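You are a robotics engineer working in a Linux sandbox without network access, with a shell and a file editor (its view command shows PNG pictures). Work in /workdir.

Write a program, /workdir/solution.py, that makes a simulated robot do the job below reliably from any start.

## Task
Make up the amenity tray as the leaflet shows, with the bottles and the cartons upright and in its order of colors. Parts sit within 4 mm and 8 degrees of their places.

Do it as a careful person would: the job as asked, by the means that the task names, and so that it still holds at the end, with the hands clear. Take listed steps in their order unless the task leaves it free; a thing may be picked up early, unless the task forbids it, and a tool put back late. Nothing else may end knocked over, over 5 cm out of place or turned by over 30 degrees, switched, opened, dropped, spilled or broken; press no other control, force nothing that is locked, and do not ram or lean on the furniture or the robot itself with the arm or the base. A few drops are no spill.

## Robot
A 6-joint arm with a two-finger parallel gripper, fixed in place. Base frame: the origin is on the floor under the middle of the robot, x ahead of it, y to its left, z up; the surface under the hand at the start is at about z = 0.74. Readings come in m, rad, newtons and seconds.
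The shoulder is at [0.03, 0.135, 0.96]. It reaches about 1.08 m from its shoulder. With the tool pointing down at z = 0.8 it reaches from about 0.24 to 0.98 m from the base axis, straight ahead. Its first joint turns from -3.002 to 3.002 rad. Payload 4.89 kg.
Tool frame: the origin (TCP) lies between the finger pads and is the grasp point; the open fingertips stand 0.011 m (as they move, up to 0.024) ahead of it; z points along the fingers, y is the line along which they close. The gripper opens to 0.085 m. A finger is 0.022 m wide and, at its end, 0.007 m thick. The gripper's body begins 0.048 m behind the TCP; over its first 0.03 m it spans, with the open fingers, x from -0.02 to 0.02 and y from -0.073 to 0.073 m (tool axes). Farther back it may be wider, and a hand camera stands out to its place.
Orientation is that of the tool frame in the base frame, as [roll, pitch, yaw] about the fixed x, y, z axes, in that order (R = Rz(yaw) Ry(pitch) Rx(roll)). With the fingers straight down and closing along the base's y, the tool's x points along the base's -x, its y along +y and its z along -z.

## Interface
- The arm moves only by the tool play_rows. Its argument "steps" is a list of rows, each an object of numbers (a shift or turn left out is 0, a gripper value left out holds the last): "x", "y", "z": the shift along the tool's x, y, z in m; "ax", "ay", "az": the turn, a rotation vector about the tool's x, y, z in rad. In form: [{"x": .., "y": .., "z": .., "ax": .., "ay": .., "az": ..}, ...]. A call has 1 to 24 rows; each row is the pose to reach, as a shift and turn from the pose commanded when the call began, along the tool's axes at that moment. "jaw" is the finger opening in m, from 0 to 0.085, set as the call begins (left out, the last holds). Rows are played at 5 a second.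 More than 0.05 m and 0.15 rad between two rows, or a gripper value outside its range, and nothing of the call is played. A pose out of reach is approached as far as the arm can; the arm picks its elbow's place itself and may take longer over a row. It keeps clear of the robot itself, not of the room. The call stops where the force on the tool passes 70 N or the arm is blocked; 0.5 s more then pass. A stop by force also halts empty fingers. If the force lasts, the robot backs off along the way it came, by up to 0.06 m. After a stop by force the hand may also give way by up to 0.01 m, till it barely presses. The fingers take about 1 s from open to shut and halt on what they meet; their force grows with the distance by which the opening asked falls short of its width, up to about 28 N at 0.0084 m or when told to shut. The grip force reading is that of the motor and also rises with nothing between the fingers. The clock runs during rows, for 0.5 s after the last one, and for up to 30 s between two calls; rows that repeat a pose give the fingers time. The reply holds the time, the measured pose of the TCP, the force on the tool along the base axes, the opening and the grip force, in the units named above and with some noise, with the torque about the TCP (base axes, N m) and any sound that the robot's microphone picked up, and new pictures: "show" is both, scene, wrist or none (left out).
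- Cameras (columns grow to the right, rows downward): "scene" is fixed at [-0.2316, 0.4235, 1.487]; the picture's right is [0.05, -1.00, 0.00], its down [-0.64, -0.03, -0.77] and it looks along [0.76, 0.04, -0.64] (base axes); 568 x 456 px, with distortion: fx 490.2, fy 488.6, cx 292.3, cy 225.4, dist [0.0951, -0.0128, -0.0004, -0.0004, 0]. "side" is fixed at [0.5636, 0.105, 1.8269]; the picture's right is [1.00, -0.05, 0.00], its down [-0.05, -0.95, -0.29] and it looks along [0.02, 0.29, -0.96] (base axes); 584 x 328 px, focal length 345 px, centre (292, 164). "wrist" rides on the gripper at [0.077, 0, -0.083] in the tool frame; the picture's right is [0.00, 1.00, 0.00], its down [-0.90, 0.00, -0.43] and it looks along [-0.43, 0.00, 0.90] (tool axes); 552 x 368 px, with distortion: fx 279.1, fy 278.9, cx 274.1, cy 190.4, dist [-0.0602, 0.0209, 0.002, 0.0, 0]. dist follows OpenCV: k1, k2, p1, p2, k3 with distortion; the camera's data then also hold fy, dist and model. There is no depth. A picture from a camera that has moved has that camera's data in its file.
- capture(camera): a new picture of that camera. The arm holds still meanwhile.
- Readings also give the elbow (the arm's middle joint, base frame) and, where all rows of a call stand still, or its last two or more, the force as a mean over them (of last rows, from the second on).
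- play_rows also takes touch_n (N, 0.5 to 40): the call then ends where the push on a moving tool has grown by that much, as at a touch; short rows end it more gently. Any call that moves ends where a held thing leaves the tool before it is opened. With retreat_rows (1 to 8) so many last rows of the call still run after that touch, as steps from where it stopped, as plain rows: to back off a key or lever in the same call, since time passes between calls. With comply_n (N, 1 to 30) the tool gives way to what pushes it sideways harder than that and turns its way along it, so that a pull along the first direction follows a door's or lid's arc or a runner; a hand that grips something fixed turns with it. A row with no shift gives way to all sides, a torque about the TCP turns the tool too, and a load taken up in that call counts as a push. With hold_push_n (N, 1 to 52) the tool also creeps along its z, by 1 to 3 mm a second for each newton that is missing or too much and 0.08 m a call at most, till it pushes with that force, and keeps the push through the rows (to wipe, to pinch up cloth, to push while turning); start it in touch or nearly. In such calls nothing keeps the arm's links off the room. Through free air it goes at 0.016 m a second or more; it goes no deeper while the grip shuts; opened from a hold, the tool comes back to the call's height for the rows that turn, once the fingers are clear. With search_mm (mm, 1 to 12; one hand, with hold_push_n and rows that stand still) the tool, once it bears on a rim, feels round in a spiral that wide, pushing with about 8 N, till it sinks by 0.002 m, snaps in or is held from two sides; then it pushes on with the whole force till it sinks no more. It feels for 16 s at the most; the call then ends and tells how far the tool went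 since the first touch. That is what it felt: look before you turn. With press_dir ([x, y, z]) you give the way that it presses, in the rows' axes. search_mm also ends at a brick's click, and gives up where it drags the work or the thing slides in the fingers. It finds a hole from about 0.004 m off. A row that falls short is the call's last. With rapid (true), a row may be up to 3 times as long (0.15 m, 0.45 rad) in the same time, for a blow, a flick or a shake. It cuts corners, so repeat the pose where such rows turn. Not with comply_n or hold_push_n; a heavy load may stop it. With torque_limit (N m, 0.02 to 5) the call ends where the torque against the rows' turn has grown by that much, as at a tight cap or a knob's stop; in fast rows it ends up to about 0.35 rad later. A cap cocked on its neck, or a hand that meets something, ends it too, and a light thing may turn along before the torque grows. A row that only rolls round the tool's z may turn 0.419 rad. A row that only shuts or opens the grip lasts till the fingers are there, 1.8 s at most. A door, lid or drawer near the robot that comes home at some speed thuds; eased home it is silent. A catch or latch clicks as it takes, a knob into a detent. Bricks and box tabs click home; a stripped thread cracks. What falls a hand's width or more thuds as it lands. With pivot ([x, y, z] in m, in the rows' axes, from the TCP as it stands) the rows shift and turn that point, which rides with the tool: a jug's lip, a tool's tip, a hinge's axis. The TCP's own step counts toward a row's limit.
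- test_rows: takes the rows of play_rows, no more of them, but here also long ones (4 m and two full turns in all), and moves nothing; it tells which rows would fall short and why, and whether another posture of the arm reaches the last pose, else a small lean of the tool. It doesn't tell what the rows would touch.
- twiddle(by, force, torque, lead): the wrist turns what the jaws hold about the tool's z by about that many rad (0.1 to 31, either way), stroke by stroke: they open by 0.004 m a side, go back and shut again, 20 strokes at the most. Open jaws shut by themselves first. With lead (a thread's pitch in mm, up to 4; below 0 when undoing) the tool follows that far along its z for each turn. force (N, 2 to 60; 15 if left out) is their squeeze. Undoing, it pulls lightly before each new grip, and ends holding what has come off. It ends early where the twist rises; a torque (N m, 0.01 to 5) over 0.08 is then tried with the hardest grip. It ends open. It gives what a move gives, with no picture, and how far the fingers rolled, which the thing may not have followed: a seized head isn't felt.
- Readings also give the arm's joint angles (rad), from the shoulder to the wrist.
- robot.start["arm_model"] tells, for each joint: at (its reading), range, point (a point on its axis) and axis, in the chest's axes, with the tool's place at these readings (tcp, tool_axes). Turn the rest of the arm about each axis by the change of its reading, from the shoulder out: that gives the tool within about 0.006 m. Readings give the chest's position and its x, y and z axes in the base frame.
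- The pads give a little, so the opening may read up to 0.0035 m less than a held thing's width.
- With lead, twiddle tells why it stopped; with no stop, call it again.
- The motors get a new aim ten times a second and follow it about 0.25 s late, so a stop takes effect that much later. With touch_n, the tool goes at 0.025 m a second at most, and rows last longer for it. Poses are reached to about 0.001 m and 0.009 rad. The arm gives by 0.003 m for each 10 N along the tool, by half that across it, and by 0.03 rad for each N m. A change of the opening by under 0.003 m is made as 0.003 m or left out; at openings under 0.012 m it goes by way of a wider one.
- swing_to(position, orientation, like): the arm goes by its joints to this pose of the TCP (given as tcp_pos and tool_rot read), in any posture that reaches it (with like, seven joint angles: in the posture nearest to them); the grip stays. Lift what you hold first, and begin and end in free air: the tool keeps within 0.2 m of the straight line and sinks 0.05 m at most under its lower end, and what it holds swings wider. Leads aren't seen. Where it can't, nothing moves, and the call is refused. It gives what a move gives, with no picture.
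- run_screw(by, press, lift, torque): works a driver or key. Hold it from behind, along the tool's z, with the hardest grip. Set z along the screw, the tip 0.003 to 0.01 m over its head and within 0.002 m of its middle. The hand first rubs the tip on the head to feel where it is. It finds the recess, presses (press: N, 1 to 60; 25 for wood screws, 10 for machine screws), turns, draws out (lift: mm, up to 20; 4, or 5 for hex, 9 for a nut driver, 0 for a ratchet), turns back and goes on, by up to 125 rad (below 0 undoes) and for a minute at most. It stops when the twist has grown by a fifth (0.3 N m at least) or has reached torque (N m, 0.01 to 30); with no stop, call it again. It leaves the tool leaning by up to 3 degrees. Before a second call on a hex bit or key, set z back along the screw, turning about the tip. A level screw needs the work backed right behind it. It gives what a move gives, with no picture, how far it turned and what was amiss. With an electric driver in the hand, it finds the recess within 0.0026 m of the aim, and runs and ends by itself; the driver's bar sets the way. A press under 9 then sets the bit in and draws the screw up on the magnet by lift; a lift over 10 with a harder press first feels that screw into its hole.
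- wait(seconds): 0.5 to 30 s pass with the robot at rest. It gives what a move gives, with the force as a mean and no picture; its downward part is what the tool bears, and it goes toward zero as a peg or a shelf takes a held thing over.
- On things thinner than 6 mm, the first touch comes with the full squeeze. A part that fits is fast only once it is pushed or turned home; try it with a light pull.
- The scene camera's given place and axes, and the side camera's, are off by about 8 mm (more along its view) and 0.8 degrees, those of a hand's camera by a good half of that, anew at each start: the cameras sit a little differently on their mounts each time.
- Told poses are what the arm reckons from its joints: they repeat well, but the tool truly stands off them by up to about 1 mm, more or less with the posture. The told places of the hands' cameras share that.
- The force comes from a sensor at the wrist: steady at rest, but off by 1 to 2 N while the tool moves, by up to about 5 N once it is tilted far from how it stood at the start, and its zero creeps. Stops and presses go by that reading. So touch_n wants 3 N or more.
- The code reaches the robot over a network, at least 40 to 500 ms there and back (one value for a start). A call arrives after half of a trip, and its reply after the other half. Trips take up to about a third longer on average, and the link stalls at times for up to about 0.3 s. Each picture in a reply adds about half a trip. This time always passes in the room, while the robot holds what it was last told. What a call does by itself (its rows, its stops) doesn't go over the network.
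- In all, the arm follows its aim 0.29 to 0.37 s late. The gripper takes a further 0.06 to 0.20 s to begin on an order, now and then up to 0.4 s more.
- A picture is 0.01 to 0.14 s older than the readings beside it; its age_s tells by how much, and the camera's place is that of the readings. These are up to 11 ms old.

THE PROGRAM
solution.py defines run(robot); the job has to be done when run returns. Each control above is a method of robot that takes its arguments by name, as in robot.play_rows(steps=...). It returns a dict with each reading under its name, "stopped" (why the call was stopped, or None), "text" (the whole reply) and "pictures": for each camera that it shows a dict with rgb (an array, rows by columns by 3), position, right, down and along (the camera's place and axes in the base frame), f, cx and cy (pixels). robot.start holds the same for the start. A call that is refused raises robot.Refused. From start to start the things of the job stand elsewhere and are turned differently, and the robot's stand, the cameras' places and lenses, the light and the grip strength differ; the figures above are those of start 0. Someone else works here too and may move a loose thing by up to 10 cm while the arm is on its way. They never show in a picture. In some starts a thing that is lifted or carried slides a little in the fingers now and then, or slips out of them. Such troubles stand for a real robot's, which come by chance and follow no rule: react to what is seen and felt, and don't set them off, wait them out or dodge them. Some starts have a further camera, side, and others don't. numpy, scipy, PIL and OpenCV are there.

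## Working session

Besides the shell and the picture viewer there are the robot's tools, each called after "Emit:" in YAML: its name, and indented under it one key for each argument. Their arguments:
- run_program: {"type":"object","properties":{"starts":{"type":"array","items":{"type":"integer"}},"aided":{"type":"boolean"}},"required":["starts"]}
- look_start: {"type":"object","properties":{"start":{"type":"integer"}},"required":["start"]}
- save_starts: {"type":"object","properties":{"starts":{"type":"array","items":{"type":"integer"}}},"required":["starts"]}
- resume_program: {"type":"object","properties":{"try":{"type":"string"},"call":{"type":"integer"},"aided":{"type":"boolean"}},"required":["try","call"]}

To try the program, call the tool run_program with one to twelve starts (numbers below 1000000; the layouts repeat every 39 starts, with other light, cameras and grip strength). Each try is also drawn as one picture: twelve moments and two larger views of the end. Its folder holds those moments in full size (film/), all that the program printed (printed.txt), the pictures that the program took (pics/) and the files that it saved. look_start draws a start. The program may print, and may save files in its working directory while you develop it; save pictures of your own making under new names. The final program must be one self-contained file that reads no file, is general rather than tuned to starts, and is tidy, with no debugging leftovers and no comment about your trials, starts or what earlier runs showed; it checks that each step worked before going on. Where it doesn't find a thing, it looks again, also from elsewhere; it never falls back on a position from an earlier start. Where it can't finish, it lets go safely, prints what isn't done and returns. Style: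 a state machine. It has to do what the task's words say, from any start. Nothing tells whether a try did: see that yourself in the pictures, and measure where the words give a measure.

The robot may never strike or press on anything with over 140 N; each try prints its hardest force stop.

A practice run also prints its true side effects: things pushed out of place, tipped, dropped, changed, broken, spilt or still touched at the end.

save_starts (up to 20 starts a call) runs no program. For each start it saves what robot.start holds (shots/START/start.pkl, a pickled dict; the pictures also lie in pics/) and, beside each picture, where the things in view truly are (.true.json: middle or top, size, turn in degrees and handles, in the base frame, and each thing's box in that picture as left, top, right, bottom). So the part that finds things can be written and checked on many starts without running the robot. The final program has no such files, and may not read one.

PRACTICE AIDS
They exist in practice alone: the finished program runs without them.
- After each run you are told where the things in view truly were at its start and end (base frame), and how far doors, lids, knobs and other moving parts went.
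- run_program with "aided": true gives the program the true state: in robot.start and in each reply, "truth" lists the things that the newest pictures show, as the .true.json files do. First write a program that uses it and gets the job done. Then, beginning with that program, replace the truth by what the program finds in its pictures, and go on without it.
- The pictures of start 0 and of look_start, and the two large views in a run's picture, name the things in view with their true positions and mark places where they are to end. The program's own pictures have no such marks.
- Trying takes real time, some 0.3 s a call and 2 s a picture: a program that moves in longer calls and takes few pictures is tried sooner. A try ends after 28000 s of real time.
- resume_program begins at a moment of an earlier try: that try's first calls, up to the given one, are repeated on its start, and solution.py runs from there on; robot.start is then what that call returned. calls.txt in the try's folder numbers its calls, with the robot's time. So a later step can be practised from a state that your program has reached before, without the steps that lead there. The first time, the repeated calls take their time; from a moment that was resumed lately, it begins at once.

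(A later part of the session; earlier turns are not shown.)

```bash
cd /workdir && cat src/d_view.py src/e_tray.py src/f_find.py
```

```text
# --------------------------------------------------------------------------------------
# Pictures, and fitting edge models to them
# --------------------------------------------------------------------------------------

def sample(image, pixels, method=cv2.INTER_LINEAR):
    """Interpolated values of an image of up to four channels."""
    flat = np.zeros((-(-pixels[..., 0].size // 256) * 256 or 256, 2), np.float32)
    flat[:pixels[..., 0].size] = pixels.reshape(-1, 2)
    values = cv2.remap(image, flat.reshape(-1, 256, 2), None, method)
    values = values.reshape((-1,) + image.shape[2:])[:pixels[..., 0].size]
    return values.reshape(pixels.shape[:-1] + image.shape[2:])


class View:
    """One picture with its camera. `mount` corrects the told pose; `fingers` block the sight."""

    def __init__(self, picture, mount=np.eye(4), fingers=(), balance=1.0):
        axes = np.column_stack([picture["right"], picture["down"], picture["along"]])
        self.told = pose(picture["position"], Rotation.from_matrix(axes).as_matrix())
        self.focal = np.array([picture["f"], picture.get("fy", picture["f"])])
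        self.centre = np.array([picture["cx"], picture["cy"]])
        self.lens = picture.get("dist", np.zeros(5))
        self.image = np.ascontiguousarray(picture["rgb"], np.float32)
        self.grain = float(np.median(norm(np.diff(self.image, axis=1))))
        self.fingers, self.balance = fingers, balance
        self.remount(mount)

    def remount(self, mount):
        self.T = self.told @ mount
        self.eye = self.T[:3, 3]
        self.clear = np.zeros(self.image.shape[:2], np.float32)
        self.clear[3:-3, 3:-3] = 1
        self.clear *= 1 - self.shade(self.fingers)

    def project(self, points):
        """Pixels of the points; those far outside the field of view land outside the picture."""
        q = (points - self.eye) @ self.T[:3, :3]
        depth = np.maximum(q[..., 2], 0.002)
        x, y = np.clip(q[..., 0] / depth, -20, 20), np.clip(q[..., 1] / depth, -20, 20)
        r = np.minimum(x * x + y * y, 2.0)
        k1, k2, p1, p2, k3 = self.lens
        gain = 1 + r * (k1 + r * (k2 + r * k3)) + 2 * (p1 * y + p2 * x)
        return np.stack([x * gain + p2 * r, y * gain + p1 * r], -1) * self.focal + self.centre

    def shade(self, solids):
        """The pixels that these solids cover."""
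        mask = np.zeros(self.image.shape[:2], np.float32)
        for solid in solids:
            points = solid.surface(max(0.008, solid.radius / 6))
            points = points[(points - self.eye) @ self.T[:3, 2] > 0.015]
            if len(points) > 2:
                cv2.fillConvexPoly(mask, cv2.convexHull(np.int32(self.project(points).round())), 1)
        return mask

    def sees(self, points, solids=()):
        return (sample(self.clear, self.project(points)) > 0.99) & ~hidden(self.eye, points, solids)

    def colors(self):
        chances = color_chances(cv2.GaussianBlur(self.image, (0, 0), 0.8) * self.balance)
        return {name: np.uint8(chance * 255) for name, chance in chances.items()}

    def chance(self, color):
        return np.float32(self.colors[color]) / 255 * self.clear

    def edge_field(self):
        """How clear an edge is at each pixel, times the cosine and sine of twice its direction."""
        smooth = cv2.GaussianBlur(self.image, (0, 0), 0.6)
        dx, dy = (cv2.Sobel(smooth, -1, i, 1 - i) / 8 for i in (1, 0))
        floor = (1.5 * self.grain + 0.012 * norm(smooth) + 0.5) ** 2
        field = np.dstack([dot(dx, dx) - dot(dy, dy), 2 * dot(dx, dy)])
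        return field * (self.clear / (cv2.dilate(norm(field), np.ones((3, 3))) + floor))[..., None]


class Trace:
    """The visible edge samples of a shape in a view, with the picture's edges around each."""

    def __init__(self, shape, T, view, blockers, reach):
        points, across, shows, contour = outline(shape.edges, apply(inverse(T), view.eye))
        points, across = apply(T, points), rotate(T, across)
        lifted = points + unit(view.eye - points) * 0.003
        shows &= view.sees(points + unit(view.eye - points) * 0.001, blockers)
        shows &= (~hidden(view.eye, lifted, [s.at(T) for s in shape.solids], -0.0012)
                  | hidden(view.eye, lifted, [s.at(T) for s in shape.mouth]))
        self.index, self.view, self.points = np.flatnonzero(shows), view, points[shows]
        self.contour = contour[shows]
        self.pixels = view.project(self.points)
        along = unit(view.project(self.points + rotate(T, shape.edges[shows, 3:6]) * 1e-4) - self.pixels)
        normal = along[:, ::-1] * [1, -1]
        outward = view.project(self.points + across[shows] * 1e-4) - self.pixels
        self.normal = normal * np.where(dot(normal, outward) < 0, -1, 1)[:, None]
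        self.gain = np.stack([dot(view.project(self.points + axis * 1e-4) - self.pixels, self.normal)
                              for axis in np.eye(3)], -1) / 1e-4
        steps = np.arange(-np.ceil(reach) - 1.5, np.ceil(reach) + 1.6, 0.5)
        line = self.pixels[:, None] + steps[:, None] * self.normal[:, None]
        lanes = [sample(view.image, line + side * along[:, None], cv2.INTER_CUBIC) for side in (-1.5, 0, 1.5)]
        profile = sum(lanes) / 3
        crosswise, lengthwise = profile[:, 2:] - profile[:, :-2], (lanes[2] - lanes[0])[:, 3:-3] / 3
        rise = shape.edges[shows, None, 12:15] * (T[2, 2] > 0.4)
        strength = np.where(norm(rise) > 0, dot(crosswise, rise), norm(crosswise))
        left, here, right = strength[:, :-4], strength[:, 2:-2], strength[:, 4:]
        peak = (here >= strength[:, 1:-3]) & (here > strength[:, 3:-1]) & (2 * here > left + right)
        peak &= (here > 2.2 * norm(lengthwise)) & (sample(view.clear, line[:, 3:-3]) > 0.99)
        fine = 0.5 * (right - left) / np.maximum(2 * here - left - right, 1e-6)
        self.offsets = steps[3:-3] + np.clip(fine, -0.5, 0.5)
        contrast = here / (1.2 * view.grain + 0.012 * norm(profile[:, 3:-3]) + 0.5)
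        self.merit = np.where(peak, contrast ** 3 / (1 + np.abs(contrast) ** 3), 0)
        self.bold = np.abs(contrast) ** 0.3

    def match(self, spread, moved=0.0):
        """For each sample the offset of its likeliest edge, and that edge's weight."""
        offsets = self.offsets - np.reshape(moved, (-1, 1))
        weights = self.merit * np.exp(-0.5 * (offsets / spread) ** 2)
        best = np.arange(len(offsets)), (weights * self.bold).argmax(1)
        return offsets[best], weights[best]

    def jacobian(self, origin):
        return np.hstack([self.gain, np.cross(self.points - origin, self.gain)])


def stiffness(shifts_mm, turns_deg, frame=np.eye(4)):
    """The information matrix of a pose that is known to these spreads along a frame's axes."""
    spread = np.r_[np.broadcast_to(shifts_mm, 3) * MM, np.broadcast_to(turns_deg, 3) * DEG]
    axes = np.kron(np.eye(2), frame[:3, :3])
    return axes @ np.diag(spread ** -2.0) @ axes.T


def settle(traces, rows, spread, prior, strayed):
    """The robust least-squares step that puts the traces on their edges, and the edges' weights."""
    J, step = np.vstack(rows), np.zeros(len(prior))
    for _ in range(5):
        matches = [trace.match(spread, row @ step) for trace, row in zip(traces, rows)]
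        offsets, weights = np.hstack(matches)
        weighted = J.T * weights / spread ** 2
        step += np.linalg.solve(weighted @ J + prior, weighted @ offsets - prior @ (strayed + step))
    return step, [weights for _, weights in matches]


def fit(shape, T, views, blockers=(), spreads=(3, 2, 1.3, 0.9), prior=stiffness(6, 8)):
    """Pulls a pose onto the pictures' edges. Gives the pose and the share of edges that match."""
    anchor, share = T, 0.0
    for spread in spreads:
        traces = [Trace(shape, T, view, blockers, 2.5 * spread + 1) for view in views]
        if sum(len(trace.points) for trace in traces) < 8:
            return anchor, 0.0
        rows = [trace.jacobian(T[:3, 3]) for trace in traces]
        step, weights = settle(traces, rows, spread, prior, difference(T, anchor))
        T, share = nudged(T, step), float(np.concatenate(weights).mean())
    return T, share


# --------------------------------------------------------------------------------------
# Finding the tray, calibrating the hand camera on it, and reading the leaflet
# --------------------------------------------------------------------------------------

def grid(T, xs, ys):
    x, y = np.meshgrid(xs, ys)
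    return apply(T, np.stack([x, y, 0 * x], -1))


def lattice(*ticks):
    return np.array(list(itertools.product(*ticks)), float)


def peaks(score, size, count):
    """Indices of the highest local maxima."""
    found = np.argwhere(score == ndimage.maximum_filter(score, size))
    return found[np.argsort(-score[tuple(found.T)], kind="stable")[:count]]


def tray_drawing(cell):
    """The empty tray on its board from above, in typical colors."""
    points = grid(np.eye(4), np.arange(-32, 33) * cell, np.arange(-24, 25) * cell)
    slab, dark = (-9, 9), (62, 48, 45)
    layers = [(BOARD.at(pose(EZ * MM)), (75, 95, 105)), (box((-165, 165), (-95, 95), slab), dark),
              (box((-159, 159), (-89, 89), slab), (165, 152, 118))]
    for places, pocket in (([STAND_POCKET], box((-87, 87), (-24, 24), slab)),
                           (GLASS_POCKETS, cylinder(26, *slab)),
                           (CARTON_POCKETS, box((-23, 23), (-11, 11), slab))):
        layers += [(pocket.at(pose(np.array([x, y, 0]) * MM)), dark) for x, y in places]
    drawing = np.full(points.shape, (140, 105, 65), np.float32)
    for solid, color in layers:
        drawing[solid.distance(points) < 0] = color
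    return drawing


def find_tray(view):
    """The tray's likeliest pose in one picture, and the share of its edges that match there."""
    def features(rgb):
        red, green, blue = cv2.split(np.log(np.float32(rgb) + 12))
        both = np.dstack([green, 1.5 * (red - blue)])
        return cv2.GaussianBlur(both, (0, 0), 1) - 0.8 * cv2.GaussianBlur(both, (0, 0), 5)

    cell, middle = 0.008, 160
    ticks = np.arange(-middle, middle + 1) * cell
    pixels = view.project(grid(pose(EZ * (BOARD_HEIGHT + LINER * MM)), ticks, ticks))
    inside = sample(view.clear, pixels) > 0.5
    if not inside.any():
        return np.eye(4), 0.0
    colors = sample(view.image, pixels)
    ground = features(np.where(inside[..., None], colors, np.median(colors[inside], 0)))
    drawing = features(tray_drawing(cell))
    frames = pose(EZ * BOARD_HEIGHT) @ turn(np.arange(0, 360, 4)[:, None] * DEG * EZ)
    score = np.array([cv2.matchTemplate(sample(ground, grid(frame, ticks, ticks)[..., :2] / cell + middle),
                                        drawing, cv2.TM_CCOEFF) for frame in frames])
    level = stiffness((15, 15, 10), (0.1, 0.1, 4))
    guesses = [frames[k] @ pose((ticks[i + drawing.shape[1] // 2], ticks[j + drawing.shape[0] // 2], 0))
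               for k, j, i in peaks(score, 5, 6)]
    return max((fit(TRAY, guess, [view], (), (4, 3, 2, 1.3, 0.9), level) for guess in guesses),
               key=lambda found: found[1])


def calibrate(views, tray, mount):
    """Fits the tray and the camera's mount to all views. Also gives the worst view's match."""
    prior = np.zeros((12, 12))
    prior[:6, :6], prior[6:, 6:] = stiffness((1e3, 1e3, 0.5), (0.03, 0.03, 1e3)), stiffness(3, 0.25)
    for spread in (9, 7, 5, 3.5, 2.5, 1.8, 1.3, 1.0, 0.8, 0.8):
        for view in views:
            view.remount(mount)
        traces = [Trace(TRAY, tray, view, (), 2.5 * spread + 1) for view in views]
        rows = [np.hstack([trace.jacobian(tray[:3, 3]),
                           -trace.jacobian(view.eye) @ np.kron(np.eye(2), view.T[:3, :3])])
                for trace, view in zip(traces, views)]
        strayed = np.r_[0, 0, tray[2, 3] - BOARD_HEIGHT, swing(EZ, tray[:3, 2]), difference(mount, np.eye(4))]
        step, weights = settle(traces, rows, spread, prior, strayed)
        tray, mount = nudged(tray, step[:6]), nudged(mount, step[6:])
    for view in views:
        view.remount(mount)
    return tray, mount, min(w.sum() / max(len(w), 1) for w in weights)


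def white_balance(views, tray):
    """The gains that give the bare middle of the liner its typical color."""
    strip = apply(tray, lattice(range(-150, 151, 6), range(-8, 20, 4), [LINER]) * MM)
    seen = np.vstack([sample(view.image, view.project(strip[view.sees(strip)])) for view in views])
    return np.float32(COLORS["cream"][0] / np.median(seen, 0))


def find_plan(view, room):
    """The pose of the leaflet's drawing of the tray from above, and how well it matches."""
    cell = 0.002
    sheet = grid(room @ LEAFLET_FRAME, np.arange(-0.35, 0.35, cell), np.arange(-0.04, 0.15, cell))
    tan = sum(view.chance(color) for color in ("cream", "bamboo", "desk", "walnut"))
    pale = sample(view.chance("white") + view.chance("frosted") - tan, view.project(sheet))
    points = grid(np.eye(4), np.arange(-40, 41) * cell, np.arange(-20, 21) * cell)
    drawing = np.float32(PLAN.distance(points) > 0)
    for at in (*GLASS_POCKETS, SAUCER_POCKET):
        drawing[norm(points[..., :2] / (PLAN_SCALE * MM) - at) < 29] = 1
    score = cv2.matchTemplate(pale, drawing, cv2.TM_CCOEFF)
    fits = []
    for j, i in peaks(score, 9, 3):
        ray = sheet[j + drawing.shape[0] // 2, i + drawing.shape[1] // 2] - view.eye
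        place = view.eye + ray * (room[2, 3] + PLAN_HEIGHT - view.eye[2]) / ray[2]
        guess = pose(place, (room @ LEAFLET_FRAME)[:3, :3])
        fits.append(fit(PLAN, guess, [view], (), (4, 3, 2, 1.3, 0.9), stiffness(10, (0.5, 0.5, 5))))
    return max(fits, key=lambda found: found[1])


def read_order(view, plan, places, colors):
    """Which of the colors the plan shows at each place, or None if that isn't clear."""
    patches = (np.array([(x, y, 0) for x, y in places])[:, None] + lattice((-4, 0, 4), (-4, 0, 4), [0]))
    pixels = view.project(apply(plan, patches * PLAN_SCALE * MM))
    chances = np.stack([sample(view.chance(color), pixels).mean(1) for color in colors], -1)
    rows, columns = linear_sum_assignment(-chances)
    return [colors[i] for i in columns] if np.sort(chances[rows, columns])[1] > 0.2 else None


# --------------------------------------------------------------------------------------
# Finding the parts
# --------------------------------------------------------------------------------------

def some(rows, count):
    return rows[np.random.default_rng(0).permutation(len(rows))[:count]]


def resting_turns(shape, lying=90 * DEG):
    """The ways a shape can stand or lie on a level top."""
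    yaws = turn(np.arange(0, 360, 15)[:, None] * DEG * EZ)
    standing = yaws[:1] if shape.is_round else yaws[:12]
    sides = [EX] if shape.is_round else [EX, EY]
    return np.vstack([standing, standing @ turn(EX * np.pi), *[yaws @ turn(s * lying) for s in sides]])


def likeness(part, poses, shifts, views, blur):
    """How well the part's color and edges match the views, for each pose with each shift."""
    shape, middle = part.shape, poses[:, :3, 3].mean(0)
    edges, skin, normals = some(shape.edges, 100), some(shape.skin, 80), some(shape.normals, 80)
    sums, counts = np.zeros((2, 3, len(poses), len(shifts)))
    for view in views:
        pixel = norm(middle - view.eye) / view.focal[0]
        clues = np.dstack([view.edge_field, view.chance(part.color), view.clear])
        clues = cv2.GaussianBlur(clues, (0, 0), blur / pixel)
        clues[..., :2] *= np.hypot(1, 1.2 * blur / pixel)
        moves = np.float32(view.project(middle + shifts) - view.project(middle))
        for i, T in enumerate(poses):
            eye = apply(inverse(T), view.eye)
            points, across, shows, contour = outline(edges, eye)
            facing = dot(normals, unit(eye - skin)) > 0.25
            groups = points[shows], skin[facing], (points + across * (0.003 + blur))[contour]
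            pixels = [view.project(apply(T, group)) for group in groups]
            x, y = unit(view.project(apply(T, (points + edges[:, 3:6] * MM)[shows])) - pixels[0]).T
            rim, inside, outside = (sample(clues, np.float32(p)[:, None] + moves) for p in pixels)
            sums[:, i] += [(y * y - x * x) @ rim[..., 0] - 2 * x * y @ rim[..., 1],
                           inside[..., 2].sum(0), outside[..., 2].sum(0)]
            counts[:, i] += [values[..., 3].sum(0) for values in (rim, inside, outside)]
    rim, inside, outside = sums / (counts + 8)
    return rim + 0.5 * (inside - outside)


def likeliest(part, poses, shifts, views, blur, count=1):
    score = likeness(part, poses, shifts, views, blur)
    return [shifted(poses[i], shifts[score[i].argmax()]) for i in np.argsort(-score.max(1))[:count]]


def color_match(part, T, views, blockers):
    """How much of the visible skin of a part at this pose has its color."""
    skin, normals, chances = apply(T, part.shape.skin), rotate(T, part.shape.normals), [[0.0]]
    for view in views:
        seen = view.sees(skin + normals * 0.002, blockers) & (dot(normals, unit(view.eye - skin)) > 0.25)
        chances.append(sample(view.chance(part.color), view.project(skin[seen])))
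    return float(np.concatenate(chances).mean())


def spots(part, views, ground, blockers, count):
    """The points of a grid on the ground where most views show the part's color."""
    chances = np.array([sample(cv2.blur(view.chance(part.color), (5, 5)), view.project(ground)) for view in views])
    likely, score = chances.max(0) > 0.3, np.zeros(ground.shape[:2])
    seen = np.array([view.sees(ground[likely] + EZ * 0.005, blockers) for view in views])
    score[likely] = ((np.abs(chances[:, likely]) ** 0.5 * seen).sum(0) / (seen.sum(0) + 0.4)) ** 3
    score = ndimage.gaussian_filter(score, 2)
    return [ground[j, i] for j, i in peaks(score, 11, count) if score[j, i] > 0.01]


def polished(part, T, views):
    for size in (1, 0.6):
        turns = lattice(*[[0]] * 3, *[(-1, 0, 1)] * 3) * size * 9 * DEG
        T, = likeliest(part, nudged(T, turns), lattice(*[range(-2, 3)] * 3) * size * 0.003, views, size * 0.002)
    return T


def guesses_at(part, spot, views, askew):
    """Likely poses of a part near this spot on the ground; `askew` admits any posture."""
    turns = pose(axes=Rotation.random(500, 0).as_matrix()) if askew else resting_turns(part.shape)
    poses = shifted(turns, spot + part.shape.depth(turns)[:, None] * EZ)
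    reach = np.linspace(-1, 1, 17) * max(0.035, 0.8 * part.shape.half.max())
    shifts = lattice(reach, reach, (-0.018, -0.008, 0.002, 0.012) if askew else (-0.004, 0.004))
    return [polished(part, T, views) for T in likeliest(part, poses, shifts, views, 0.003, 3)]


def evidence(shape, T, views, blockers, spread=0.9):
    """By how many the edge samples that match outweigh those that don't."""
    return sum((Trace(shape, T, view, blockers, 4).match(spread)[1] - 0.3).sum() for view in views)


def brand_contrast(T, views, blockers):
    """How much a light line of print stands out where a carton at this pose has its brand."""
    contrasts = [0.0]
    for view, side in itertools.product(views, (-1, 1)):
        points = apply(T, lattice(range(-12, 13, 2), [10 * side], (17.2, 21.5, 26)) * MM)
        sight = view.eye - T[:3, 3]
        facing = side * T[:3, 1] @ unit(sight)
        if facing > 0.15 and view.sees(points + unit(sight) * 0.003, blockers).all():
            lines = tones(sample(view.image, view.project(points)))[0].reshape(-1, 3).mean(0)
            contrasts.append(lines @ (-0.5, 1, -0.5) * facing / norm(sight))
    return sum(contrasts)


def right_way_up(shape, T, views, blockers):
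    """The fit at T or the one with its ends swapped, whichever the views speak for."""
    def merit(T):
        if shape is CARTON:
            return brand_contrast(T, views, blockers) + 0.04 * T[2, 2]
        if shape is GLASS:
            return fit(shape, T, views, blockers, (0.6,))[1] + np.clip(T[2, 2] / 2, -0.03, 0.03)
        return evidence(shape, T, views, blockers) * (1 + 0.05 * T[2, 2])

    fits = [fit(shape, T @ flip, views, blockers, (2, 1.3, 0.9)) for flip in (np.eye(4), turn(EX * np.pi))]
    return max(fits, key=lambda found: merit(found[0]))


def fit_in_hand(part, in_hand, tool, view):
    """The pose of a held part, which may have slid, swung or come square in the fingers, and its match."""
    across = in_hand[1, :3]
    face = across * ((1, 1, 0) if part.shape.is_round else np.abs(across) == np.abs(across).max())
    skew = swing(rotate(in_hand, face), EY)
    squarings = turn(np.linspace(0, 1, 1 + round(norm(skew) / (6 * DEG)))[:, None] * skew)
    swings = np.vstack(tool @ turn(np.arange(-50, 51, 5)[:, None] * DEG * EY) @ squarings[:, None] @ in_hand)
    slides = rotate(tool, lattice(np.arange(-12, 13, 1.5), [0], np.arange(-9, 19, 1.5)) * MM)
    prior = stiffness((0.7, 0.5, 0.7), np.add((0.3, 1.5, 0.2), norm(skew) / DEG / 8), tool)
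    fits = [fit(part.shape, T, [view], (), (4, 2.5, 1.8, 1.3), prior)
            for T in (tool @ in_hand, *likeliest(part, swings, slides, [view], 0.001, 3))]
    scores = [evidence(part.shape, T, [view], (), 1.3) for T, _ in fits]
    return fits[np.argmax(scores) if max(scores) > 1.1 * scores[0] + 2 else 0]
```

```bash
cd /workdir && cat src/g_arm.py src/h_world.py
```

```text
# --------------------------------------------------------------------------------------
# The arm and its hand
# --------------------------------------------------------------------------------------

WIDE = 0.085
DOWN = turn(EY * np.pi)


def fingertip(gap):
    """How far the fingertips stand ahead of the TCP at this opening."""
    return np.sqrt(0.0575 ** 2 - (gap / 2 - 0.0057) ** 2) - 0.033


def finger_solids(gap):
    """What the fingers hide from the hand camera."""
    g, t, solids = gap / 2 / MM, fingertip(gap) / MM, []
    for s in (-1, 1):
        solids += [box((-12, 12), (s * (g - 0.8), s * (g + 9)), (t - 39, t + 1)),
                   box((-10, 10), (s * g, s * (g + 14)), (t - 45, t - 12)),
                   box((-21, 21), (s * g, s * (g + 33)), (t - 75, t - 38))]
    return solids


@functools.lru_cache(256)
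def hand_balls(gap):
    """Rows of x, y, z, radius that fill out the hand, its camera and the wrist's last link."""
    g, t, balls = gap / 2 / MM, fingertip(gap) / MM, []
    for s in (-1, 1):
        balls += [(x, s * (g + y), t - z, 0) for x in (-11, -4, 4, 11) for y in (0, 7.5) for z in (0, 8, 18, 30)]
        balls += [(x, s * (g + y), t - z, 5) for x in (-4, 4) for y, z in ((6, 14), (7.5, 24), (10, 34))]
        for x in (-13, 0, 13):
            balls += [(x, s * (g + y), t - z, 8) for y, z in ((9, 45), (17, 47), (26, 51))]
            balls += [(x, s * y, z, 11) for y, z in between((g + 26, t - 58), (58, -82), 3)]
        balls += [(0, s * y, -76, 26) for y in (12, 38)]
        balls += [(x, s * 11, z, 22) for x, z in ((50, -110), (70, -100), (92, -90), (85, -112))]
    balls += [(0, 0, z, 50) for z in (-105, -135, -165, -200)] + [(0, 0, -245, 70)]
    return np.array(balls, float) * MM


def tool_pose(place, heading, lean=NOWHERE):
    """The tool pointing down with its camera facing `heading`, then turned by `lean`."""
    return pose(place) @ turn(lean) @ turn(np.asarray(heading)[..., None] * EZ) @ DOWN


def heading_of(tool):
    return np.arctan2(-tool[0, 1], tool[1, 1])


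def backed(tool, distance):
    return tool @ pose(-EZ * distance)


class Kinematics:
    """The arm in its elbow-up posture, with the lengths taken from the robot's own model."""

    def __init__(self, start):
        model = start["arm_model"]
        points, axes = np.array(model["point"]), np.array(model["axis"])
        chest = np.array(start["chest position"])
        self.base = chest + [*points[0, :2], points[1, 2]]
        self.upper = norm(np.cross(points[3] - points[1], axes[1]))
        self.lower = norm(np.cross(points[4] - points[3], axes[1]))
        self.offset = (points[6] - points[0]) @ axes[1]
        self.wrist = abs((points[6] - points[4]) @ axes[5])
        self.hand = (model["tcp"] - points[5]) @ axes[6]
        self.roll_limit = model["range"][6][1] - 0.12

    def solve(self, tools):
        """For each tool pose: the reach to spare, its unwound heading, and balls along the arm."""
        z = tools[..., :3, 2]
        wrist = tools[..., :3, 3] - self.hand * z - self.base
        distance = np.maximum(norm(wrist[..., :2]), self.offset)
        pan = np.arctan2(wrist[..., 1], wrist[..., 0]) - np.arcsin(self.offset / distance)
        side = np.stack([-np.sin(pan), np.cos(pan), 0 * pan], -1)
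        link = unit(np.cross(z, side))
        roll = np.arctan2(dot(link, tools[..., :3, 1]), -dot(link, tools[..., :3, 0]))
        knuckle = wrist - self.wrist * link
        end = knuckle - self.offset * side
        span = norm(end)
        spare = np.minimum(self.upper + self.lower - 0.008 - span, norm(end[..., :2]) - 0.2)
        spare = np.where((np.abs(roll) < self.roll_limit) & (np.abs(dot(z, side)) < 0.88), spare, -1.0)
        along = (span ** 2 + self.upper ** 2 - self.lower ** 2) / (2 * span)
        rise = np.sqrt(np.maximum(self.upper ** 2 - along ** 2, 0))
        elbow = unit(end) * along[..., None] + np.cross(unit(end), side) * rise[..., None]
        balls = [knuckle, knuckle - 0.03 * link, (knuckle + end) / 2]
        balls += [end + (elbow - end) * share for share in (0, 0.2, 0.4, 0.6)]
        return spare, pan - roll, np.stack(balls, -2) + self.base

    def way(self, start, goal, step=0.008, angle=0.05):
        """Closely spaced poses from start to goal, with the wrist kept off its stop."""
        ends = np.array([start, goal])
        leans = swing(-EZ, ends[:, :3, 2])
        headings = turn_of(turn(-leans) @ ends @ inverse(DOWN))[:, 2]
        unwound = self.solve(ends)[1]
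        a, b = np.column_stack([ends[:, :3, 3], unwound + wrap(headings - unwound), leans])
        marks = np.linspace(a, b, int(max(norm((b - a)[:3]) / step, norm((b - a)[3:]) / angle)) + 2)
        return tool_pose(marks[:, :3], marks[:, 3], marks[:, 4:])


def paced(way, speed):
    """A pose for each row along a way, at up to `speed` m/s, easing in and out."""
    steps = difference(way[1:], way[:-1])
    cost = np.r_[0, np.cumsum(np.maximum(norm(steps[:, :3]), norm(steps[:, 3:]) / 3) + 1e-9)]
    pace = np.convolve(np.ones(int(cost[-1] * 5 / speed) + 1), np.ones(3 if speed > 0.03 else 1))
    at = np.interp(np.cumsum(pace) / pace.sum() * cost[-1], cost, np.arange(len(way)))
    index = np.minimum(at.astype(int), len(steps) - 1)
    return nudged(way[index], steps[index] * (at - index)[:, None])


class Arm:
    """Plays absolute poses on the robot and keeps its latest readings."""

    def __init__(self, robot):
        self.robot, self.kinematics = robot, Kinematics(robot.start)
        self.mount, self.balance, self.camera_readings = np.eye(4), 1.0, []
        self.note(robot.start)
        self.jaw = min(self.gap, WIDE)

    def note(self, reply):
        self.tool = pose(reply["tcp_pos"], Rotation.from_euler("xyz", reply["tool_rot"]).as_matrix())
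        self.gap, self.squeeze, self.stopped = reply["finger_gap"], reply["grip_force"], reply["stopped"]
        self.force = np.array(reply["wrist_force"])

    def play(self, poses, **options):
        """One row for each pose. Tells whether all of them were played."""
        for first in range(0, len(poses), 24):
            origin = self.tool if first == 0 else poses[first - 1]
            steps = difference(inverse(origin) @ np.array(poses[first:first + 24]), np.eye(4))
            rows = [dict(zip(("x", "y", "z", "ax", "ay", "az"), map(float, step))) for step in steps]
            self.note(self.robot.play_rows(steps=rows, **options))
            if self.stopped:
                return False
        return True

    def move(self, *stations, speed=0.1, **options):
        """Goes straight from station to station; `speed` may be given for each leg."""
        legs = zip((self.tool, *stations), stations, np.broadcast_to(speed, len(stations)))
        return self.play(np.vstack([paced(self.kinematics.way(a, b), v) for a, b, v in legs]), **options)

    def set_jaw(self, opening):
        self.jaw = float(np.clip(opening, 0, WIDE))
        self.play([self.tool] * 2, jaw=self.jaw)

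    def wait(self, seconds=0.5):
        self.note(self.robot.wait(seconds=seconds))

    def picture(self):
        """A view from the hand camera, with the arm at rest."""
        self.wait()
        picture = self.robot.capture(camera="wrist")["pictures"]["wrist"]
        view = View(picture, self.mount, [solid.at(self.tool) for solid in finger_solids(self.gap)], self.balance)
        self.camera_readings.append(difference(inverse(self.tool) @ view.told, np.eye(4)))
        return view

    def fixed_views(self):
        names = [name for name in self.robot.start["pictures"] if name != "wrist"]
        return [View(self.robot.capture(camera=name)["pictures"][name]) for name in names]

    @property
    def camera(self):
        """The hand camera's pose in the tool frame."""
        return nudged(np.eye(4), np.mean(self.camera_readings, 0)) @ self.mount


# --------------------------------------------------------------------------------------
# What is known of the desk
# --------------------------------------------------------------------------------------

ROOMY = 0.025
SURE, LIKELY = 0.6, 0.42  # shares of matching edges


def gap_to(solids, points, radii=0.0):
    """The least distance, up to ROOMY, between each set of balls and the solids."""
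    flat = points.reshape(-1, 3)
    radii = np.broadcast_to(radii, points.shape[:-1]).ravel()
    gaps, lowest = np.full(len(flat), ROOMY), flat[:, 2] - radii - ROOMY
    for solid in solids:
        near = np.flatnonzero(lowest < solid.T[2, 3] + np.abs(solid.T[2, :3]) @ solid.half)
        near = near[norm(flat[near] - solid.T[:3, 3]) < solid.radius + radii[near] + ROOMY]
        gaps[near] = np.minimum(gaps[near], solid.distance(flat[near]) - radii[near])
    return gaps.reshape(points.shape[:-1]).min(-1)


def aligned(shape, T, like):
    """Of the poses that look the same as T, the one that is turned most like `like`."""
    x, y, _ = like[:3, 0] @ T[:3, :3]
    return T @ turn(EZ * (np.arctan2(y, x) if shape.is_round else np.pi * (x < 0)))


def misfit(shape, T, goal):
    """The distance and the angle between two poses of a shape."""
    step = difference(aligned(shape, T, goal), goal)
    return norm(step[:3]), norm(step[3:])


def sits_at(shape, T, goal):
    """Whether a shape at T is down in its place, as far as pictures can tell."""
    distance, angle = misfit(shape, T, goal)
    raised = (apply(aligned(shape, T, goal), shape.hull) - apply(goal, shape.hull))[:, 2].max()
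    return distance < 0.004 and angle < 6 * DEG and raised < 0.0035


class Thing:
    """The tray or a part. T is None while it is held or not found; `last` is where it was."""

    def __init__(self, name, shape, color):
        self.name, self.shape, self.color = name, shape, color
        self.T = self.last = None
        self.searches = 0

    def lose(self):
        if self.T is not None:
            self.T, self.last, self.searches = None, self.T, 0


class Seat:
    """A part's place in the tray, or on the part in the seat `under`. It sinks in by `depth`."""

    def __init__(self, shape, color, place, top, depth, under=None):
        self.shape, self.color, self.depth, self.under = shape, color, depth * MM, under
        self.offset = pose(np.array([*place, top - depth]) * MM + EZ * shape.half[2])
        self.attempts = 0

    def takes(self, part):
        return part.shape is self.shape and part.color == self.color


def leaflet_steps(bottles, cartons):
    """The seats in the order in which the leaflet fills them."""
    stand = Seat(STAND, "bamboo", STAND_POCKET, LINER, 14)
    glasses = [Seat(GLASS, "frosted", at, LINER, 14) for at in GLASS_POCKETS]
    saucer = Seat(SAUCER, "white", SAUCER_POCKET, LINER, 7)
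    return [stand, *[Seat(BOTTLE, color, (x, 0), 16, 26, stand) for x, color in zip(HOLES, bottles)],
            *glasses, *[Seat(COVER, "white", (0, 0), 40, 11.5, glass) for glass in glasses],
            saucer, Seat(SOAP, "lilac", (0, 0), 9, 8, saucer),
            *[Seat(CARTON, color, at, LINER, 14) for at, color in zip(CARTON_POCKETS, cartons)]]


class World:
    """The furniture, the tray and the parts, kept up to date from the pictures."""

    def __init__(self):
        self.room = None
        self.leaflet, self.seats = [], []
        self.tray = Thing("tray", TRAY, "cream")
        self.parts = [Thing("soap", SOAP, "lilac"),
                      *[Thing(color + " carton", CARTON, color) for color in CARTON_COLORS],
                      *[Thing("glass cover", COVER, "white") for _ in GLASS_POCKETS],
                      Thing("saucer", SAUCER, "white"),
                      *[Thing(color + " bottle", BOTTLE, color) for color in BOTTLE_COLORS],
                      Thing("bottle stand", STAND, "bamboo"),
                      *[Thing("glass", GLASS, "frosted") for _ in GLASS_POCKETS]]

    def known(self):
        return [part for part in self.parts if part.T is not None]

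    def tops(self):
        return [DESK.at(self.room), BOARD.at(self.room), *TRAY.at(self.tray.T)]

    def obstacles(self, *without):
        parts = [solid for part in self.known() if part not in without for solid in part.shape.at(part.T)]
        return parts + self.leaflet + [wall.at(self.room) for wall in WALLS]

    def blockers(self, thing):
        return self.obstacles(thing) + ([] if thing is self.tray else TRAY.at(self.tray.T))

    def holder(self, seat):
        return self.occupant(seat.under) if seat.under else self.tray

    def goal(self, seat):
        holder = self.holder(seat)
        return None if holder is None else aligned(holder.shape, holder.T, self.tray.T) @ seat.offset

    def occupant(self, seat):
        goal = self.goal(seat)
        parts = filter(seat.takes, self.known() if goal is not None else ())
        return next((part for part in parts if sits_at(part.shape, part.T, goal)), None)

    def riders(self, thing):
        return list(filter(None, [self.occupant(seat) for seat in self.seats if self.holder(seat) is thing]))

    @contextlib.contextmanager
    def without(self, parts):
        poses = {part: part.T for part in parts}
        for part in poses:
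            part.T = None
        yield
        for part, T in poses.items():
            part.T = T

    def seated(self):
        return [part for part in map(self.occupant, self.seats) if part]

    def loose(self):
        seated = self.seated()
        return [part for part in self.known() if part not in seated]

    def ground(self, points, parts=()):
        """The points moved up or down onto the desk, the board, the tray or one of these parts."""
        above = points * (1, 1, 0) + EZ * (BOARD_HEIGHT + 0.2)
        solids = self.tops() + [solid for part in parts for solid in part.shape.at(part.T)]
        drop = np.min([solid.entry(above, above - EZ) for solid in solids], 0)
        return above - EZ * np.minimum(drop, 0.21)[..., None]

    def rested(self, shape, T):
        """T set level and down on the ground, where it is very nearly so."""
        axis = np.abs(T[2, :3]).argmax()
        lean = swing(T[:3, axis] * np.sign(T[2, axis]), EZ)
        if norm(lean) * shape.half.max() < 0.0015:
            T = nudged(T, np.r_[NOWHERE, lean])
        height = (apply(T, shape.hull) - self.ground(apply(T, shape.hull * 0.9)))[:, 2].min()
        return shifted(T, -EZ * height) if abs(height) < 0.002 else T

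    def in_sight(self, thing, view, hiding=()):
        """The share of a thing's near side that a view shows from close enough."""
        if norm(thing.T[:3, 3] - view.eye) > 0.47:
            return 0.0
        facing = outline(thing.shape.edges, apply(inverse(thing.T), view.eye))[2].sum()
        return len(Trace(thing.shape, thing.T, view, self.blockers(thing) + list(hiding), 1).points) / facing

    def move(self, thing, T):
        """Moves a thing with all that sits in it."""
        for rider in self.riders(thing):
            self.move(rider, T @ inverse(thing.T) @ rider.T)
        thing.T = T

    def refit(self, thing, view, hiding=()):
        """Corrects where a thing stands from one view. Tells whether it is still about there."""
        T, share = fit(thing.shape, thing.T, [view], self.blockers(thing) + list(hiding),
                       prior=stiffness((0.7, 0.7, 0.02), (0.02, 0.02, 0.7)))
        in_sight = self.in_sight(thing, view, hiding)
        if share > LIKELY and in_sight > 0.1:
            self.move(thing, T)
        return share > 0.3 or in_sight < 0.3

    def follow_tray(self, views):
        """Finds the tray anew, in case it has been moved."""
        guesses = [self.tray.T] + [find_tray(view)[0] for view in views]
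        level = stiffness((9, 9, 0.02), (0.02, 0.02, 3))
        T, share = max((fit(TRAY, shifted(guess, EZ * (self.tray.T - guess)[2, 3]), views,
                            [solid.at(guess @ inverse(self.tray.T))
                             for part in self.seated() for solid in part.shape.at(part.T)],
                            (6, 4, 2.5, 1.5, 1), level) for guess in guesses), key=lambda found: found[1])
        if share > LIKELY:
            self.move(self.tray, T)

    def is_gone(self, part, views):
        views = [view for view in views if self.in_sight(part, view) > 0.45]
        if not views:
            return False
        prior = stiffness(1, 2) if len(views) > 1 else stiffness((1, 1, 0.5), (0.3, 0.3, 3))
        T, share = fit(part.shape, part.T, views, self.blockers(part), prior=prior)
        distance, angle = misfit(part.shape, T, part.T)
        return share < 0.33 or distance > (0.0035 if len(views) > 1 else 0.005) or angle > 5 * DEG

    def is_upside_down(self, part, views):
        """Tells of a seated block, which fits its seat either way up, whether it stands on its head."""
        return not part.shape.is_round and right_way_up(part.shape, part.T, views, self.blockers(part))[0][2, 2] < 0

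    def review(self, parts, views):
        """Forgets the parts that the views should show where they were, and don't. Riders vouch for their holder."""
        for part in [part for part in parts if not self.riders(part) and self.is_gone(part, views)]:
            part.lose()

    def judge(self, part, guess, views):
        """The pose that a guess leads to, and its match; 0 if the part can't be there."""
        blockers = self.blockers(part)
        T, share = right_way_up(part.shape, fit(part.shape, guess, views, blockers)[0], views, blockers)
        others = [other for other in self.known() if (other.shape, part.shape) not in NESTING]
        core = apply(T, part.shape.hull * 0.7)
        crowded = any(other.shape.distance(apply(inverse(other.T), core)).min() < 0 for other in others)
        witnesses = sum(view.sees(apply(T, part.shape.hull), blockers).mean() > 0.25 for view in views)
        if crowded or witnesses < 2 or gap_to(self.leaflet, core) < 0:
            return T, 0.0
        return T, share * min(1.0, color_match(part, T, views, blockers) / 0.3)

    def locate(self, part, views, enough, askew=False):
        """Looks for a part in these views; takes the best pose if its match is good enough."""
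        found = [(None, 0.0)]
        if part.last is not None:
            found += [self.judge(part, T, views) for T in (part.last, polished(part, part.last, views))]
        desk = grid(self.room, np.arange(-0.69, 0.69, 0.006), np.arange(-0.39, 0.44, 0.006))
        ground = self.ground(desk, [other for other in self.seated() if other.color != part.color])
        for spot in spots(part, views, ground, self.blockers(part), 4):
            if max(share for _, share in found) > SURE:
                break
            near = [view for view in views if view.sees(spot[None])[0]]
            found += [self.judge(part, T, near) for T in guesses_at(part, spot, near, askew)]
        T, share = max(found, key=lambda pair: pair[1])
        if share > enough:
            part.T = self.rested(part.shape, T)
```

```bash
cd /workdir && cat src/i_plan.py
```

```text
# --------------------------------------------------------------------------------------
# Choosing grasps and free ways
# --------------------------------------------------------------------------------------

STANDOFF = 0.05
LIFT = 0.03
BITES = (8, 11, 14, 19, 25)

# The faces that the fingers may take: the turn that brings them across y, their distance,
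# their x and z ranges, and the (x, z, cost) of each point that the hand may aim at.
ACROSS_Y, ACROSS_X, ACROSS_Z = np.eye(4), turn(EZ * np.pi / 2), turn(EX * np.pi / 2)
FACES = {
    STAND: [(ACROSS_Y, 46, (-86, 86), (-16, 16), [(0, 0, 0), (-42, 0, 3), (42, 0, 3), (-70, 0, 7), (70, 0, 7)]),
            (ACROSS_Z, 32, (-86, 86), (-23, 23), [(0, 0, 1), (-70, 0, 7), (70, 0, 7)])],
    SAUCER: [(ACROSS_Y, 56, (-42, 42), (-9, 9), [(0, 0, 0), (-26, 0, 1.5), (26, 0, 1.5)]),
             (ACROSS_Z, 18, (-42, 42), (-28, 28), [(0, 0, 2), (-26, 0, 2), (26, 0, 2)])],
    SOAP: [(ACROSS_Y, 36, (-31, 31), (-11, 11), [(0, 0, 0), (-16, 0, 1.5), (16, 0, 1.5)]),
           (ACROSS_X, 62, (-18, 18), (-11, 11), [(0, 0, 1)])],
    CARTON: [(ACROSS_Y, 20, (-22, 22), (-33, 33), [(0, 12, 0), (0, -12, 0.5)]),
             (ACROSS_X, 44, (-10, 10), (-33, 33), [(0, 16, 1), (0, -16, 1.5)])],
    BOTTLE: [(ACROSS_Y, 32, (-4, 4), (-42, 21), [(0, 10, 0), (0, -8, 0), (0, -28, 0.5)]),
             (ACROSS_Y, 21.6, (-4, 4), (30, 44.5), [(0, 38, 2)])],
    GLASS: [(ACROSS_Y, 54, (-4, 4), (-40, 40), [(0, 22, 0)]),
            (ACROSS_Y, 52, (-4, 4), (-40, 20), [(0, 0, 0.5), (0, -22, 0.5)])],
    COVER: [(ACROSS_Y, 59.5, (-4, 4), (-6.5, 6.5), [(0, 0, 0)])],
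}


class NoWay(Exception):
    """No free way leads to a pose, or a move was stopped."""


class Grip:
    """The tool's pose in a part's frame. A makeshift grip has to span more than the part's width."""

    def __init__(self, T, width, cost=0.0, span=None):
        self.T, self.width, self.cost = T, width, cost
        self.is_proper, self.span = span is None, span or width

    @property
    def balls(self):
        """The hand's outline, shut and a little open."""
        return np.vstack([hand_balls(self.width), hand_balls(self.span + 0.006)])

    def clears(self, shape):
        balls = hand_balls(self.span + 0.004)
        return gap_to(shape.solids, apply(self.T, balls[:, :3]), balls[:, 3]) > 0.001


@functools.lru_cache(None)
def proper_grips(shape):
    """Grips with the pads flat on a part. The low cover may also be taken with the pads' corners."""
    grips, sides = {}, (0, -8, 8) if shape is COVER else (0,)
    for across, width, xs, zs, aims in FACES[shape]:
        face, tip = box(xs, (-1, 1), zs), fingertip(width * MM)
        for (x, z, cost), pitch, bite, side in itertools.product(aims, range(-180, 180, 15), BITES, sides):
            aim = pose(np.array([x, 0, z]) * MM) @ turn(EY * pitch * DEG) @ DOWN
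            ahead = face.entry(apply(aim, -EZ), aim[:3, 3]) - 1 + bite * MM
            grip = Grip(across @ aim @ pose((side * MM, 0, ahead - tip)), width * MM, cost + 12 / bite + abs(side) / 3)
            if grip.clears(shape):
                grips.setdefault(tuple(np.round(grip.T, 4).flat), grip)
    return list(grips.values())


@functools.lru_cache(None)
def makeshift_grips(shape):
    """Grips that take a part askew or by little of it: good enough to bring it to a free spot."""
    grips, draw = [], np.random.default_rng(0).uniform
    pad = lattice(np.linspace(-11, 11, 5), [0], range(-32, 1, 4)) * MM
    for (across, width, xs, zs, _), _ in itertools.product(FACES[shape], range(600 if shape.is_round else 3000)):
        aim = np.array([draw(xs[0] + 4, xs[1] - 4), 0, draw(zs[0] + 3, zs[1] - 3)])
        skew, side, beyond = unit(draw(-1, 1, 3) * (1, 0, 1)) * max(draw(-10, 28), 0) * DEG, draw(-5, 5), draw(1.5, 9)
        tip = (turn(EZ * draw(0, 15 * DEG) * shape.is_round) @ across @ pose(aim * MM) @ turn(EY * draw(-np.pi, np.pi))
               @ turn(skew) @ pose(np.array([side, 0, beyond + width / 2 * abs(skew[0])]) * MM))
        ends = apply(tip, pad + EY * 0.1), apply(tip, pad - EY * 0.1)
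        high, low = (0.1 - 0.2 * min(solid.entry(*ends[::s]).min() for solid in shape.solids) for s in (1, -1))
        span = max(round(high + low, 3), width * MM)
        grip = Grip(tip @ pose((0, (high - low) / 2, -fingertip(width * MM))), width * MM,
                    3 + norm(skew) / (6 * DEG) + norm(aim) / 12 + 6 / beyond, span)
        if span < min(WIDE - 0.008, width * MM + 0.016) and grip.clears(shape):
            grips.append(grip)
    return grips


def spun(shape, T):
    """Poses that look the same as T. A round part gets a level y axis in one of them."""
    if not shape.is_round:
        return T @ turn(np.array([[0], [np.pi]]) * EZ)
    if abs(T[2, 2]) < np.cos(3 * DEG):
        T = aligned(shape, T, turn(EY * np.pi / 2))
    return T @ turn(np.arange(0, 360, 15)[:, None] * DEG * EZ)


def shortfall(value, wanted):
    return np.maximum(1 - value / wanted, 0) ** 2


class Planner:
    """Finds tool poses and ways that are within reach and clear of everything known."""

    def __init__(self, world, kinematics):
        self.world, self.kinematics = world, kinematics
        self.failures = []  # tool poses at which something went wrong

    def room(self, tools, balls, solids):
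        """The least gap between the solids and the hand or arm; negative out of reach."""
        spare, _, arm = self.kinematics.solve(tools)
        gap = np.minimum(gap_to(solids, apply(tools, balls[..., :3]), balls[..., 3]), gap_to(solids, arm, 0.075))
        return np.where(spare < 0, -1.0, gap)

    def tightness(self, tools, balls, part, holder):
        """A cost for how little room the hand has at these poses and on its way in; inf for none."""
        obstacles = self.world.obstacles(part, holder)
        under = self.room(tools, balls, self.world.tops() + (holder.shape.at(holder.T) if holder else []))
        beside = np.where(under > 0.0014, ROOMY, 0)
        for poses in (tools, backed(tools, STANDOFF)):
            free = beside > 0.001
            if free.any():
                beside[free] = np.minimum(beside[free], self.room(poses[free], balls[free], obstacles))
        costs = 2 * shortfall(under, 0.004) + 5 * shortfall(beside, 0.012) + shortfall(beside, ROOMY)
        return np.where(beside > 0.001, costs, np.inf)

    def holds(self, part, T, grips, holder=None):
        """For each grip the best tool pose on the part at pose T, and its cost."""
        tools = spun(part.shape, T)[:, None] @ np.array([grip.T for grip in grips])
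        tilt, roll = np.arccos(np.clip(-tools[..., 2, 2], -1, 1)), np.abs(tools[..., 2, 1])
        spare = np.min([self.kinematics.solve(poses)[0]
                        for poses in (tools, backed(tools, STANDOFF), shifted(tools, EZ * LIFT))], 0)
        costs, options = np.full(tilt.shape, np.inf), np.argwhere((tilt < 63 * DEG) & (roll < 0.68) & (spare > 0))
        for first in range(0, len(options), 500):
            spins, kinds = options[first:first + 500].T
            balls = np.array([grips[k].balls for k in kinds])
            costs[spins, kinds] = self.tightness(tools[spins, kinds], balls, part, holder)
        costs += (tilt / (30 * DEG)) ** 2 + tilt + (roll / 0.2) ** 2 + shortfall(np.abs(spare), 0.04)
        for failed in self.failures:
            costs += 6 * shortfall(norm(((tools - failed) * (1, 1, 1, 25)).reshape(*costs.shape, -1)), 1.5)
        best = costs.argmin(0), np.arange(len(grips))
        return tools[best], costs[best]

    def lay_bys(self, part, near):
        """The poses in which a part can be left on a free spot of the desk.

        A cover doesn't stay on its edge; it is left aslant, to settle on its rim.
        """
        spots = apply(self.world.room, lattice(range(-450, 451, 50), (-230, -270), [-10]) * MM)
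        clear = np.min([solid.distance(spots) for solid in self.world.obstacles(part)], 0)
        radius = norm((spots - self.kinematics.base)[:, :2])
        sideways = np.abs(apply(inverse(self.world.room), spots)[:, 0])
        spot = spots[np.argmin(30 * shortfall(clear, 0.17) + 30 * shortfall(radius, 0.56) + norm(spots - near)
                               + 3 * np.maximum(sideways - 0.35, 0))]
        lying, hover = (65 * DEG, 0.02) if part.shape is COVER else (90 * DEG, 0.0)
        turns = pose(axes=self.world.room[:3, :3]) @ resting_turns(part.shape, lying)
        heights = part.shape.depth(turns) + hover * (np.abs(turns[:, 2, 2]) < 0.9)
        return shifted(turns, spot + heights[:, None] * EZ)

    def seating(self, part, seat, grips):
        """The cost of seating a part with each grip."""
        goal, holder = self.world.goal(seat), self.world.holder(seat)
        is_clear = gap_to(self.world.obstacles(part, holder), apply(goal, part.shape.hull)) > 0
        return np.where([is_clear and grip.is_proper for grip in grips], self.holds(part, goal, grips, holder)[1], np.inf)

    def transfer(self, part, seat, makeshift):
        """The next move of a part towards its seat, or without a seat to a free spot.

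        Gives the grip, the tool pose that takes it, and the lay-by pose where the part has to be
        set down first (None if it goes straight to the seat); or None if nothing works.
        """
        grips = proper_grips(part.shape)
        if makeshift:
            more = makeshift_grips(part.shape)
            grips = grips + list(itertools.compress(more, np.isfinite(self.holds(part, part.T, more)[1])))
        effort = np.array([grip.cost for grip in grips]) + 9
        tools, pick = self.holds(part, part.T, grips)
        put = self.seating(part, seat, grips) if seat else pick
        direct = pick + effort + put
        if np.isinf(pick.min() + put.min()):
            return None
        if seat and direct.min() < 21:
            return grips[direct.argmin()], tools[direct.argmin()], None
        stops = list(self.lay_bys(part, part.T[:3, 3]))
        at_stop = [self.holds(part, T, grips)[1] for T in stops]
        if seat:
            to_go = np.array([np.inf] * len(stops) + [0])
            stops, at_stop = stops + [None], at_stop + [put]
        else:
            to_go = np.array([10 * (1 - T[2, 2]) for T in stops])
        for _ in range(3):
            onward = at_stop + to_go[:, None] + effort
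            to_go = np.minimum(to_go, (at_stop + onward.min(0)).min(1))
        stop, k = np.unravel_index((onward + pick).argmin(), onward.shape)
        return (grips[k], tools[k], stops[stop]) if np.isfinite(onward[stop, k] + pick[k]) else None

    def hindrances(self, part, seat, makeshift):
        """The fewest neighbors that have to go before a part can be taken and seated.

        Seated ones come into question only along with makeshift grips.
        """
        def has_room(gone):
            with world.without(gone):
                return np.isfinite(self.holds(part, part.T, grips)[1].min() + self.seating(part, seat, proper).min())

        world, proper = self.world, proper_grips(part.shape)
        grips = proper + (makeshift_grips(part.shape) if makeshift else [])
        hull = apply(np.array([part.T, world.goal(seat)]), part.shape.hull).reshape(-1, 3)
        gaps = {other: other.shape.distance(apply(inverse(other.T), hull)).min() for other in world.known()}
        others = (world.seated() if makeshift else []) + sorted(world.loose(), key=gaps.get, reverse=True)
        gone = [other for other in others if other not in (part, world.holder(seat)) and gaps[other] < 0.14]
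        if not gone or not has_room(gone):
            return []
        for other in list(gone):
            if has_room(set(gone) - {other}):
                gone.remove(other)
        return [top for other in reversed(gone) for top in world.riders(other) or [other]]

    def next_move(self, part, seat):
        """The part to move next so that this one gets into its seat, with its move; or None."""
        for makeshift in (False, True):
            move = self.transfer(part, seat, makeshift)
            if move:
                return part, *move
            for other in self.hindrances(part, seat, makeshift):
                move = self.transfer(other, None, makeshift)
                if move:
                    return other, *move
        return None

    def put_down(self, part, grip, places):
        """The best of these (pose, holder) pairs for a held part, and the tool pose there."""
        for rise in (0, 0.002, 0.004) if places[0][1] else (0, 0.003, 0.007, 0.012):
            holds = [self.holds(part, shifted(T, EZ * rise), [grip], holder) for T, holder in places]
            costs = [cost[0] - 5 * T[2, 2] for (T, _), (_, cost) in zip(places, holds)]
            if np.isfinite(min(costs)):
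                return places[np.argmin(costs)][0], holds[np.argmin(costs)][0][0]
        return None, None

    def opening(self, part, tool, width):
        """A jaw opening that leaves the fingers room on both of their sides."""
        obstacles, snug = self.world.obstacles(part), width + 0.006
        beside = self.room(tool, hand_balls(snug), obstacles)
        for margin in (0.009, 0.007, 0.005, 0.004):
            balls = hand_balls(width + 2 * margin)
            if (self.room(tool, balls, obstacles) > min(0.7 * margin, beside)
                    and self.room(tool, balls, self.world.tops()) > 0.0015):
                return width + 2 * margin
        return snug

    def surroundings(self):
        """All that a hand may meet down among the parts, those just let go included."""
        left = [part for part in self.world.parts if part.T is None and part.last is not None]
        return self.world.tops() + self.world.obstacles() + [s for part in left for s in part.shape.at(part.last)]

    def airspace(self):
        """What a hand has to clear on its way, wherever the loose parts may stand by then."""
        return self.world.obstacles() + [PARTS_LAYER.at(self.world.room)]

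    def is_free(self, start, goal, balls, solids):
        gaps = self.room(self.kinematics.way(start, goal), balls, solids)
        return gaps[-1] > -0.003 and gaps.min() > min(gaps[0], gaps[-1], 0.012) - 0.001

    def ways_up(self, tool, balls):
        """Poses in the free air that the tool can go straight to, the nearest first."""
        need = max(BOARD_HEIGHT + 0.12 - (apply(tool, balls[:, :3])[:, 2] - balls[:, 3]).min(), 0)
        inward = unit((self.kinematics.base - tool[:3, 3]) * (1, 1, 0))
        steps = lattice((0, 0.03, 0.07, 0.13), (0, 0.02, 0.05, 0.09, 0.14, 0.2, -0.06, -0.13))
        tops = shifted(tool, (need + steps[:, :1]) * EZ + steps[:, 1:] * inward)[np.argsort(norm(steps))]
        solids = self.surroundings()
        for top in tops[self.room(tops, balls, self.airspace()) > 0.012]:
            if self.is_free(tool, top, balls, solids):
                yield top

    def route(self, start, goal, balls):
        """The stations of a free way to the goal."""
        airspace = self.airspace()
        if self.room(self.kinematics.way(start, goal), balls, airspace).min() > 0.005:
            return [goal]
        if norm((goal - start)[:2, 3]) < 0.06 and self.is_free(start, goal, balls, self.surroundings()):
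            return [goal]
        for count in (1, 4, 16):
            ends = [list(itertools.islice(self.ways_up(tool, balls), count)) for tool in (start, goal)]
            for a, b in itertools.product(*ends):
                if self.room(self.kinematics.way(a, b), balls, airspace).min() > 0.005:
                    return [a, b, goal]
        raise NoWay("no free way")

    def viewpoint(self, camera, target, heading, pitch, distance):
        """A free tool pose whose camera looks at the target about as asked.

        The camera stands on the side opposite to `heading`; `pitch` is its angle from plumb.
        """
        options = lattice((0, -20, 20, -45, 45, -90, 90, 180), (0, 8, 16, 24, 32, 40, -15, -30), (1, 1.15, 0.88, 1.3, 1.6))
        headings = heading + options[:, 0] * DEG
        outward = unit((target - self.kinematics.base) * (1, 1, 0))
        ahead = np.stack([np.cos(headings), np.sin(headings), 0 * headings], -1)
        leans = np.cross(ahead * (pitch - 18 * DEG) + outward * options[:, 1:2] * DEG, EZ)
        tools = tool_pose(target, headings, leans) @ pose(-apply(camera, unit((0, -0.13, 1)) * distance * options[:, 2:]))
        costs = np.abs(options - (0, 0, 1)) @ (0.5, 1, 80)
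        costs[self.room(tools, hand_balls(WIDE), self.airspace()) < 0.013] = np.inf
        if np.isinf(costs.min()):
            raise NoWay("no free viewpoint")
        return tools[costs.argmin()]
```

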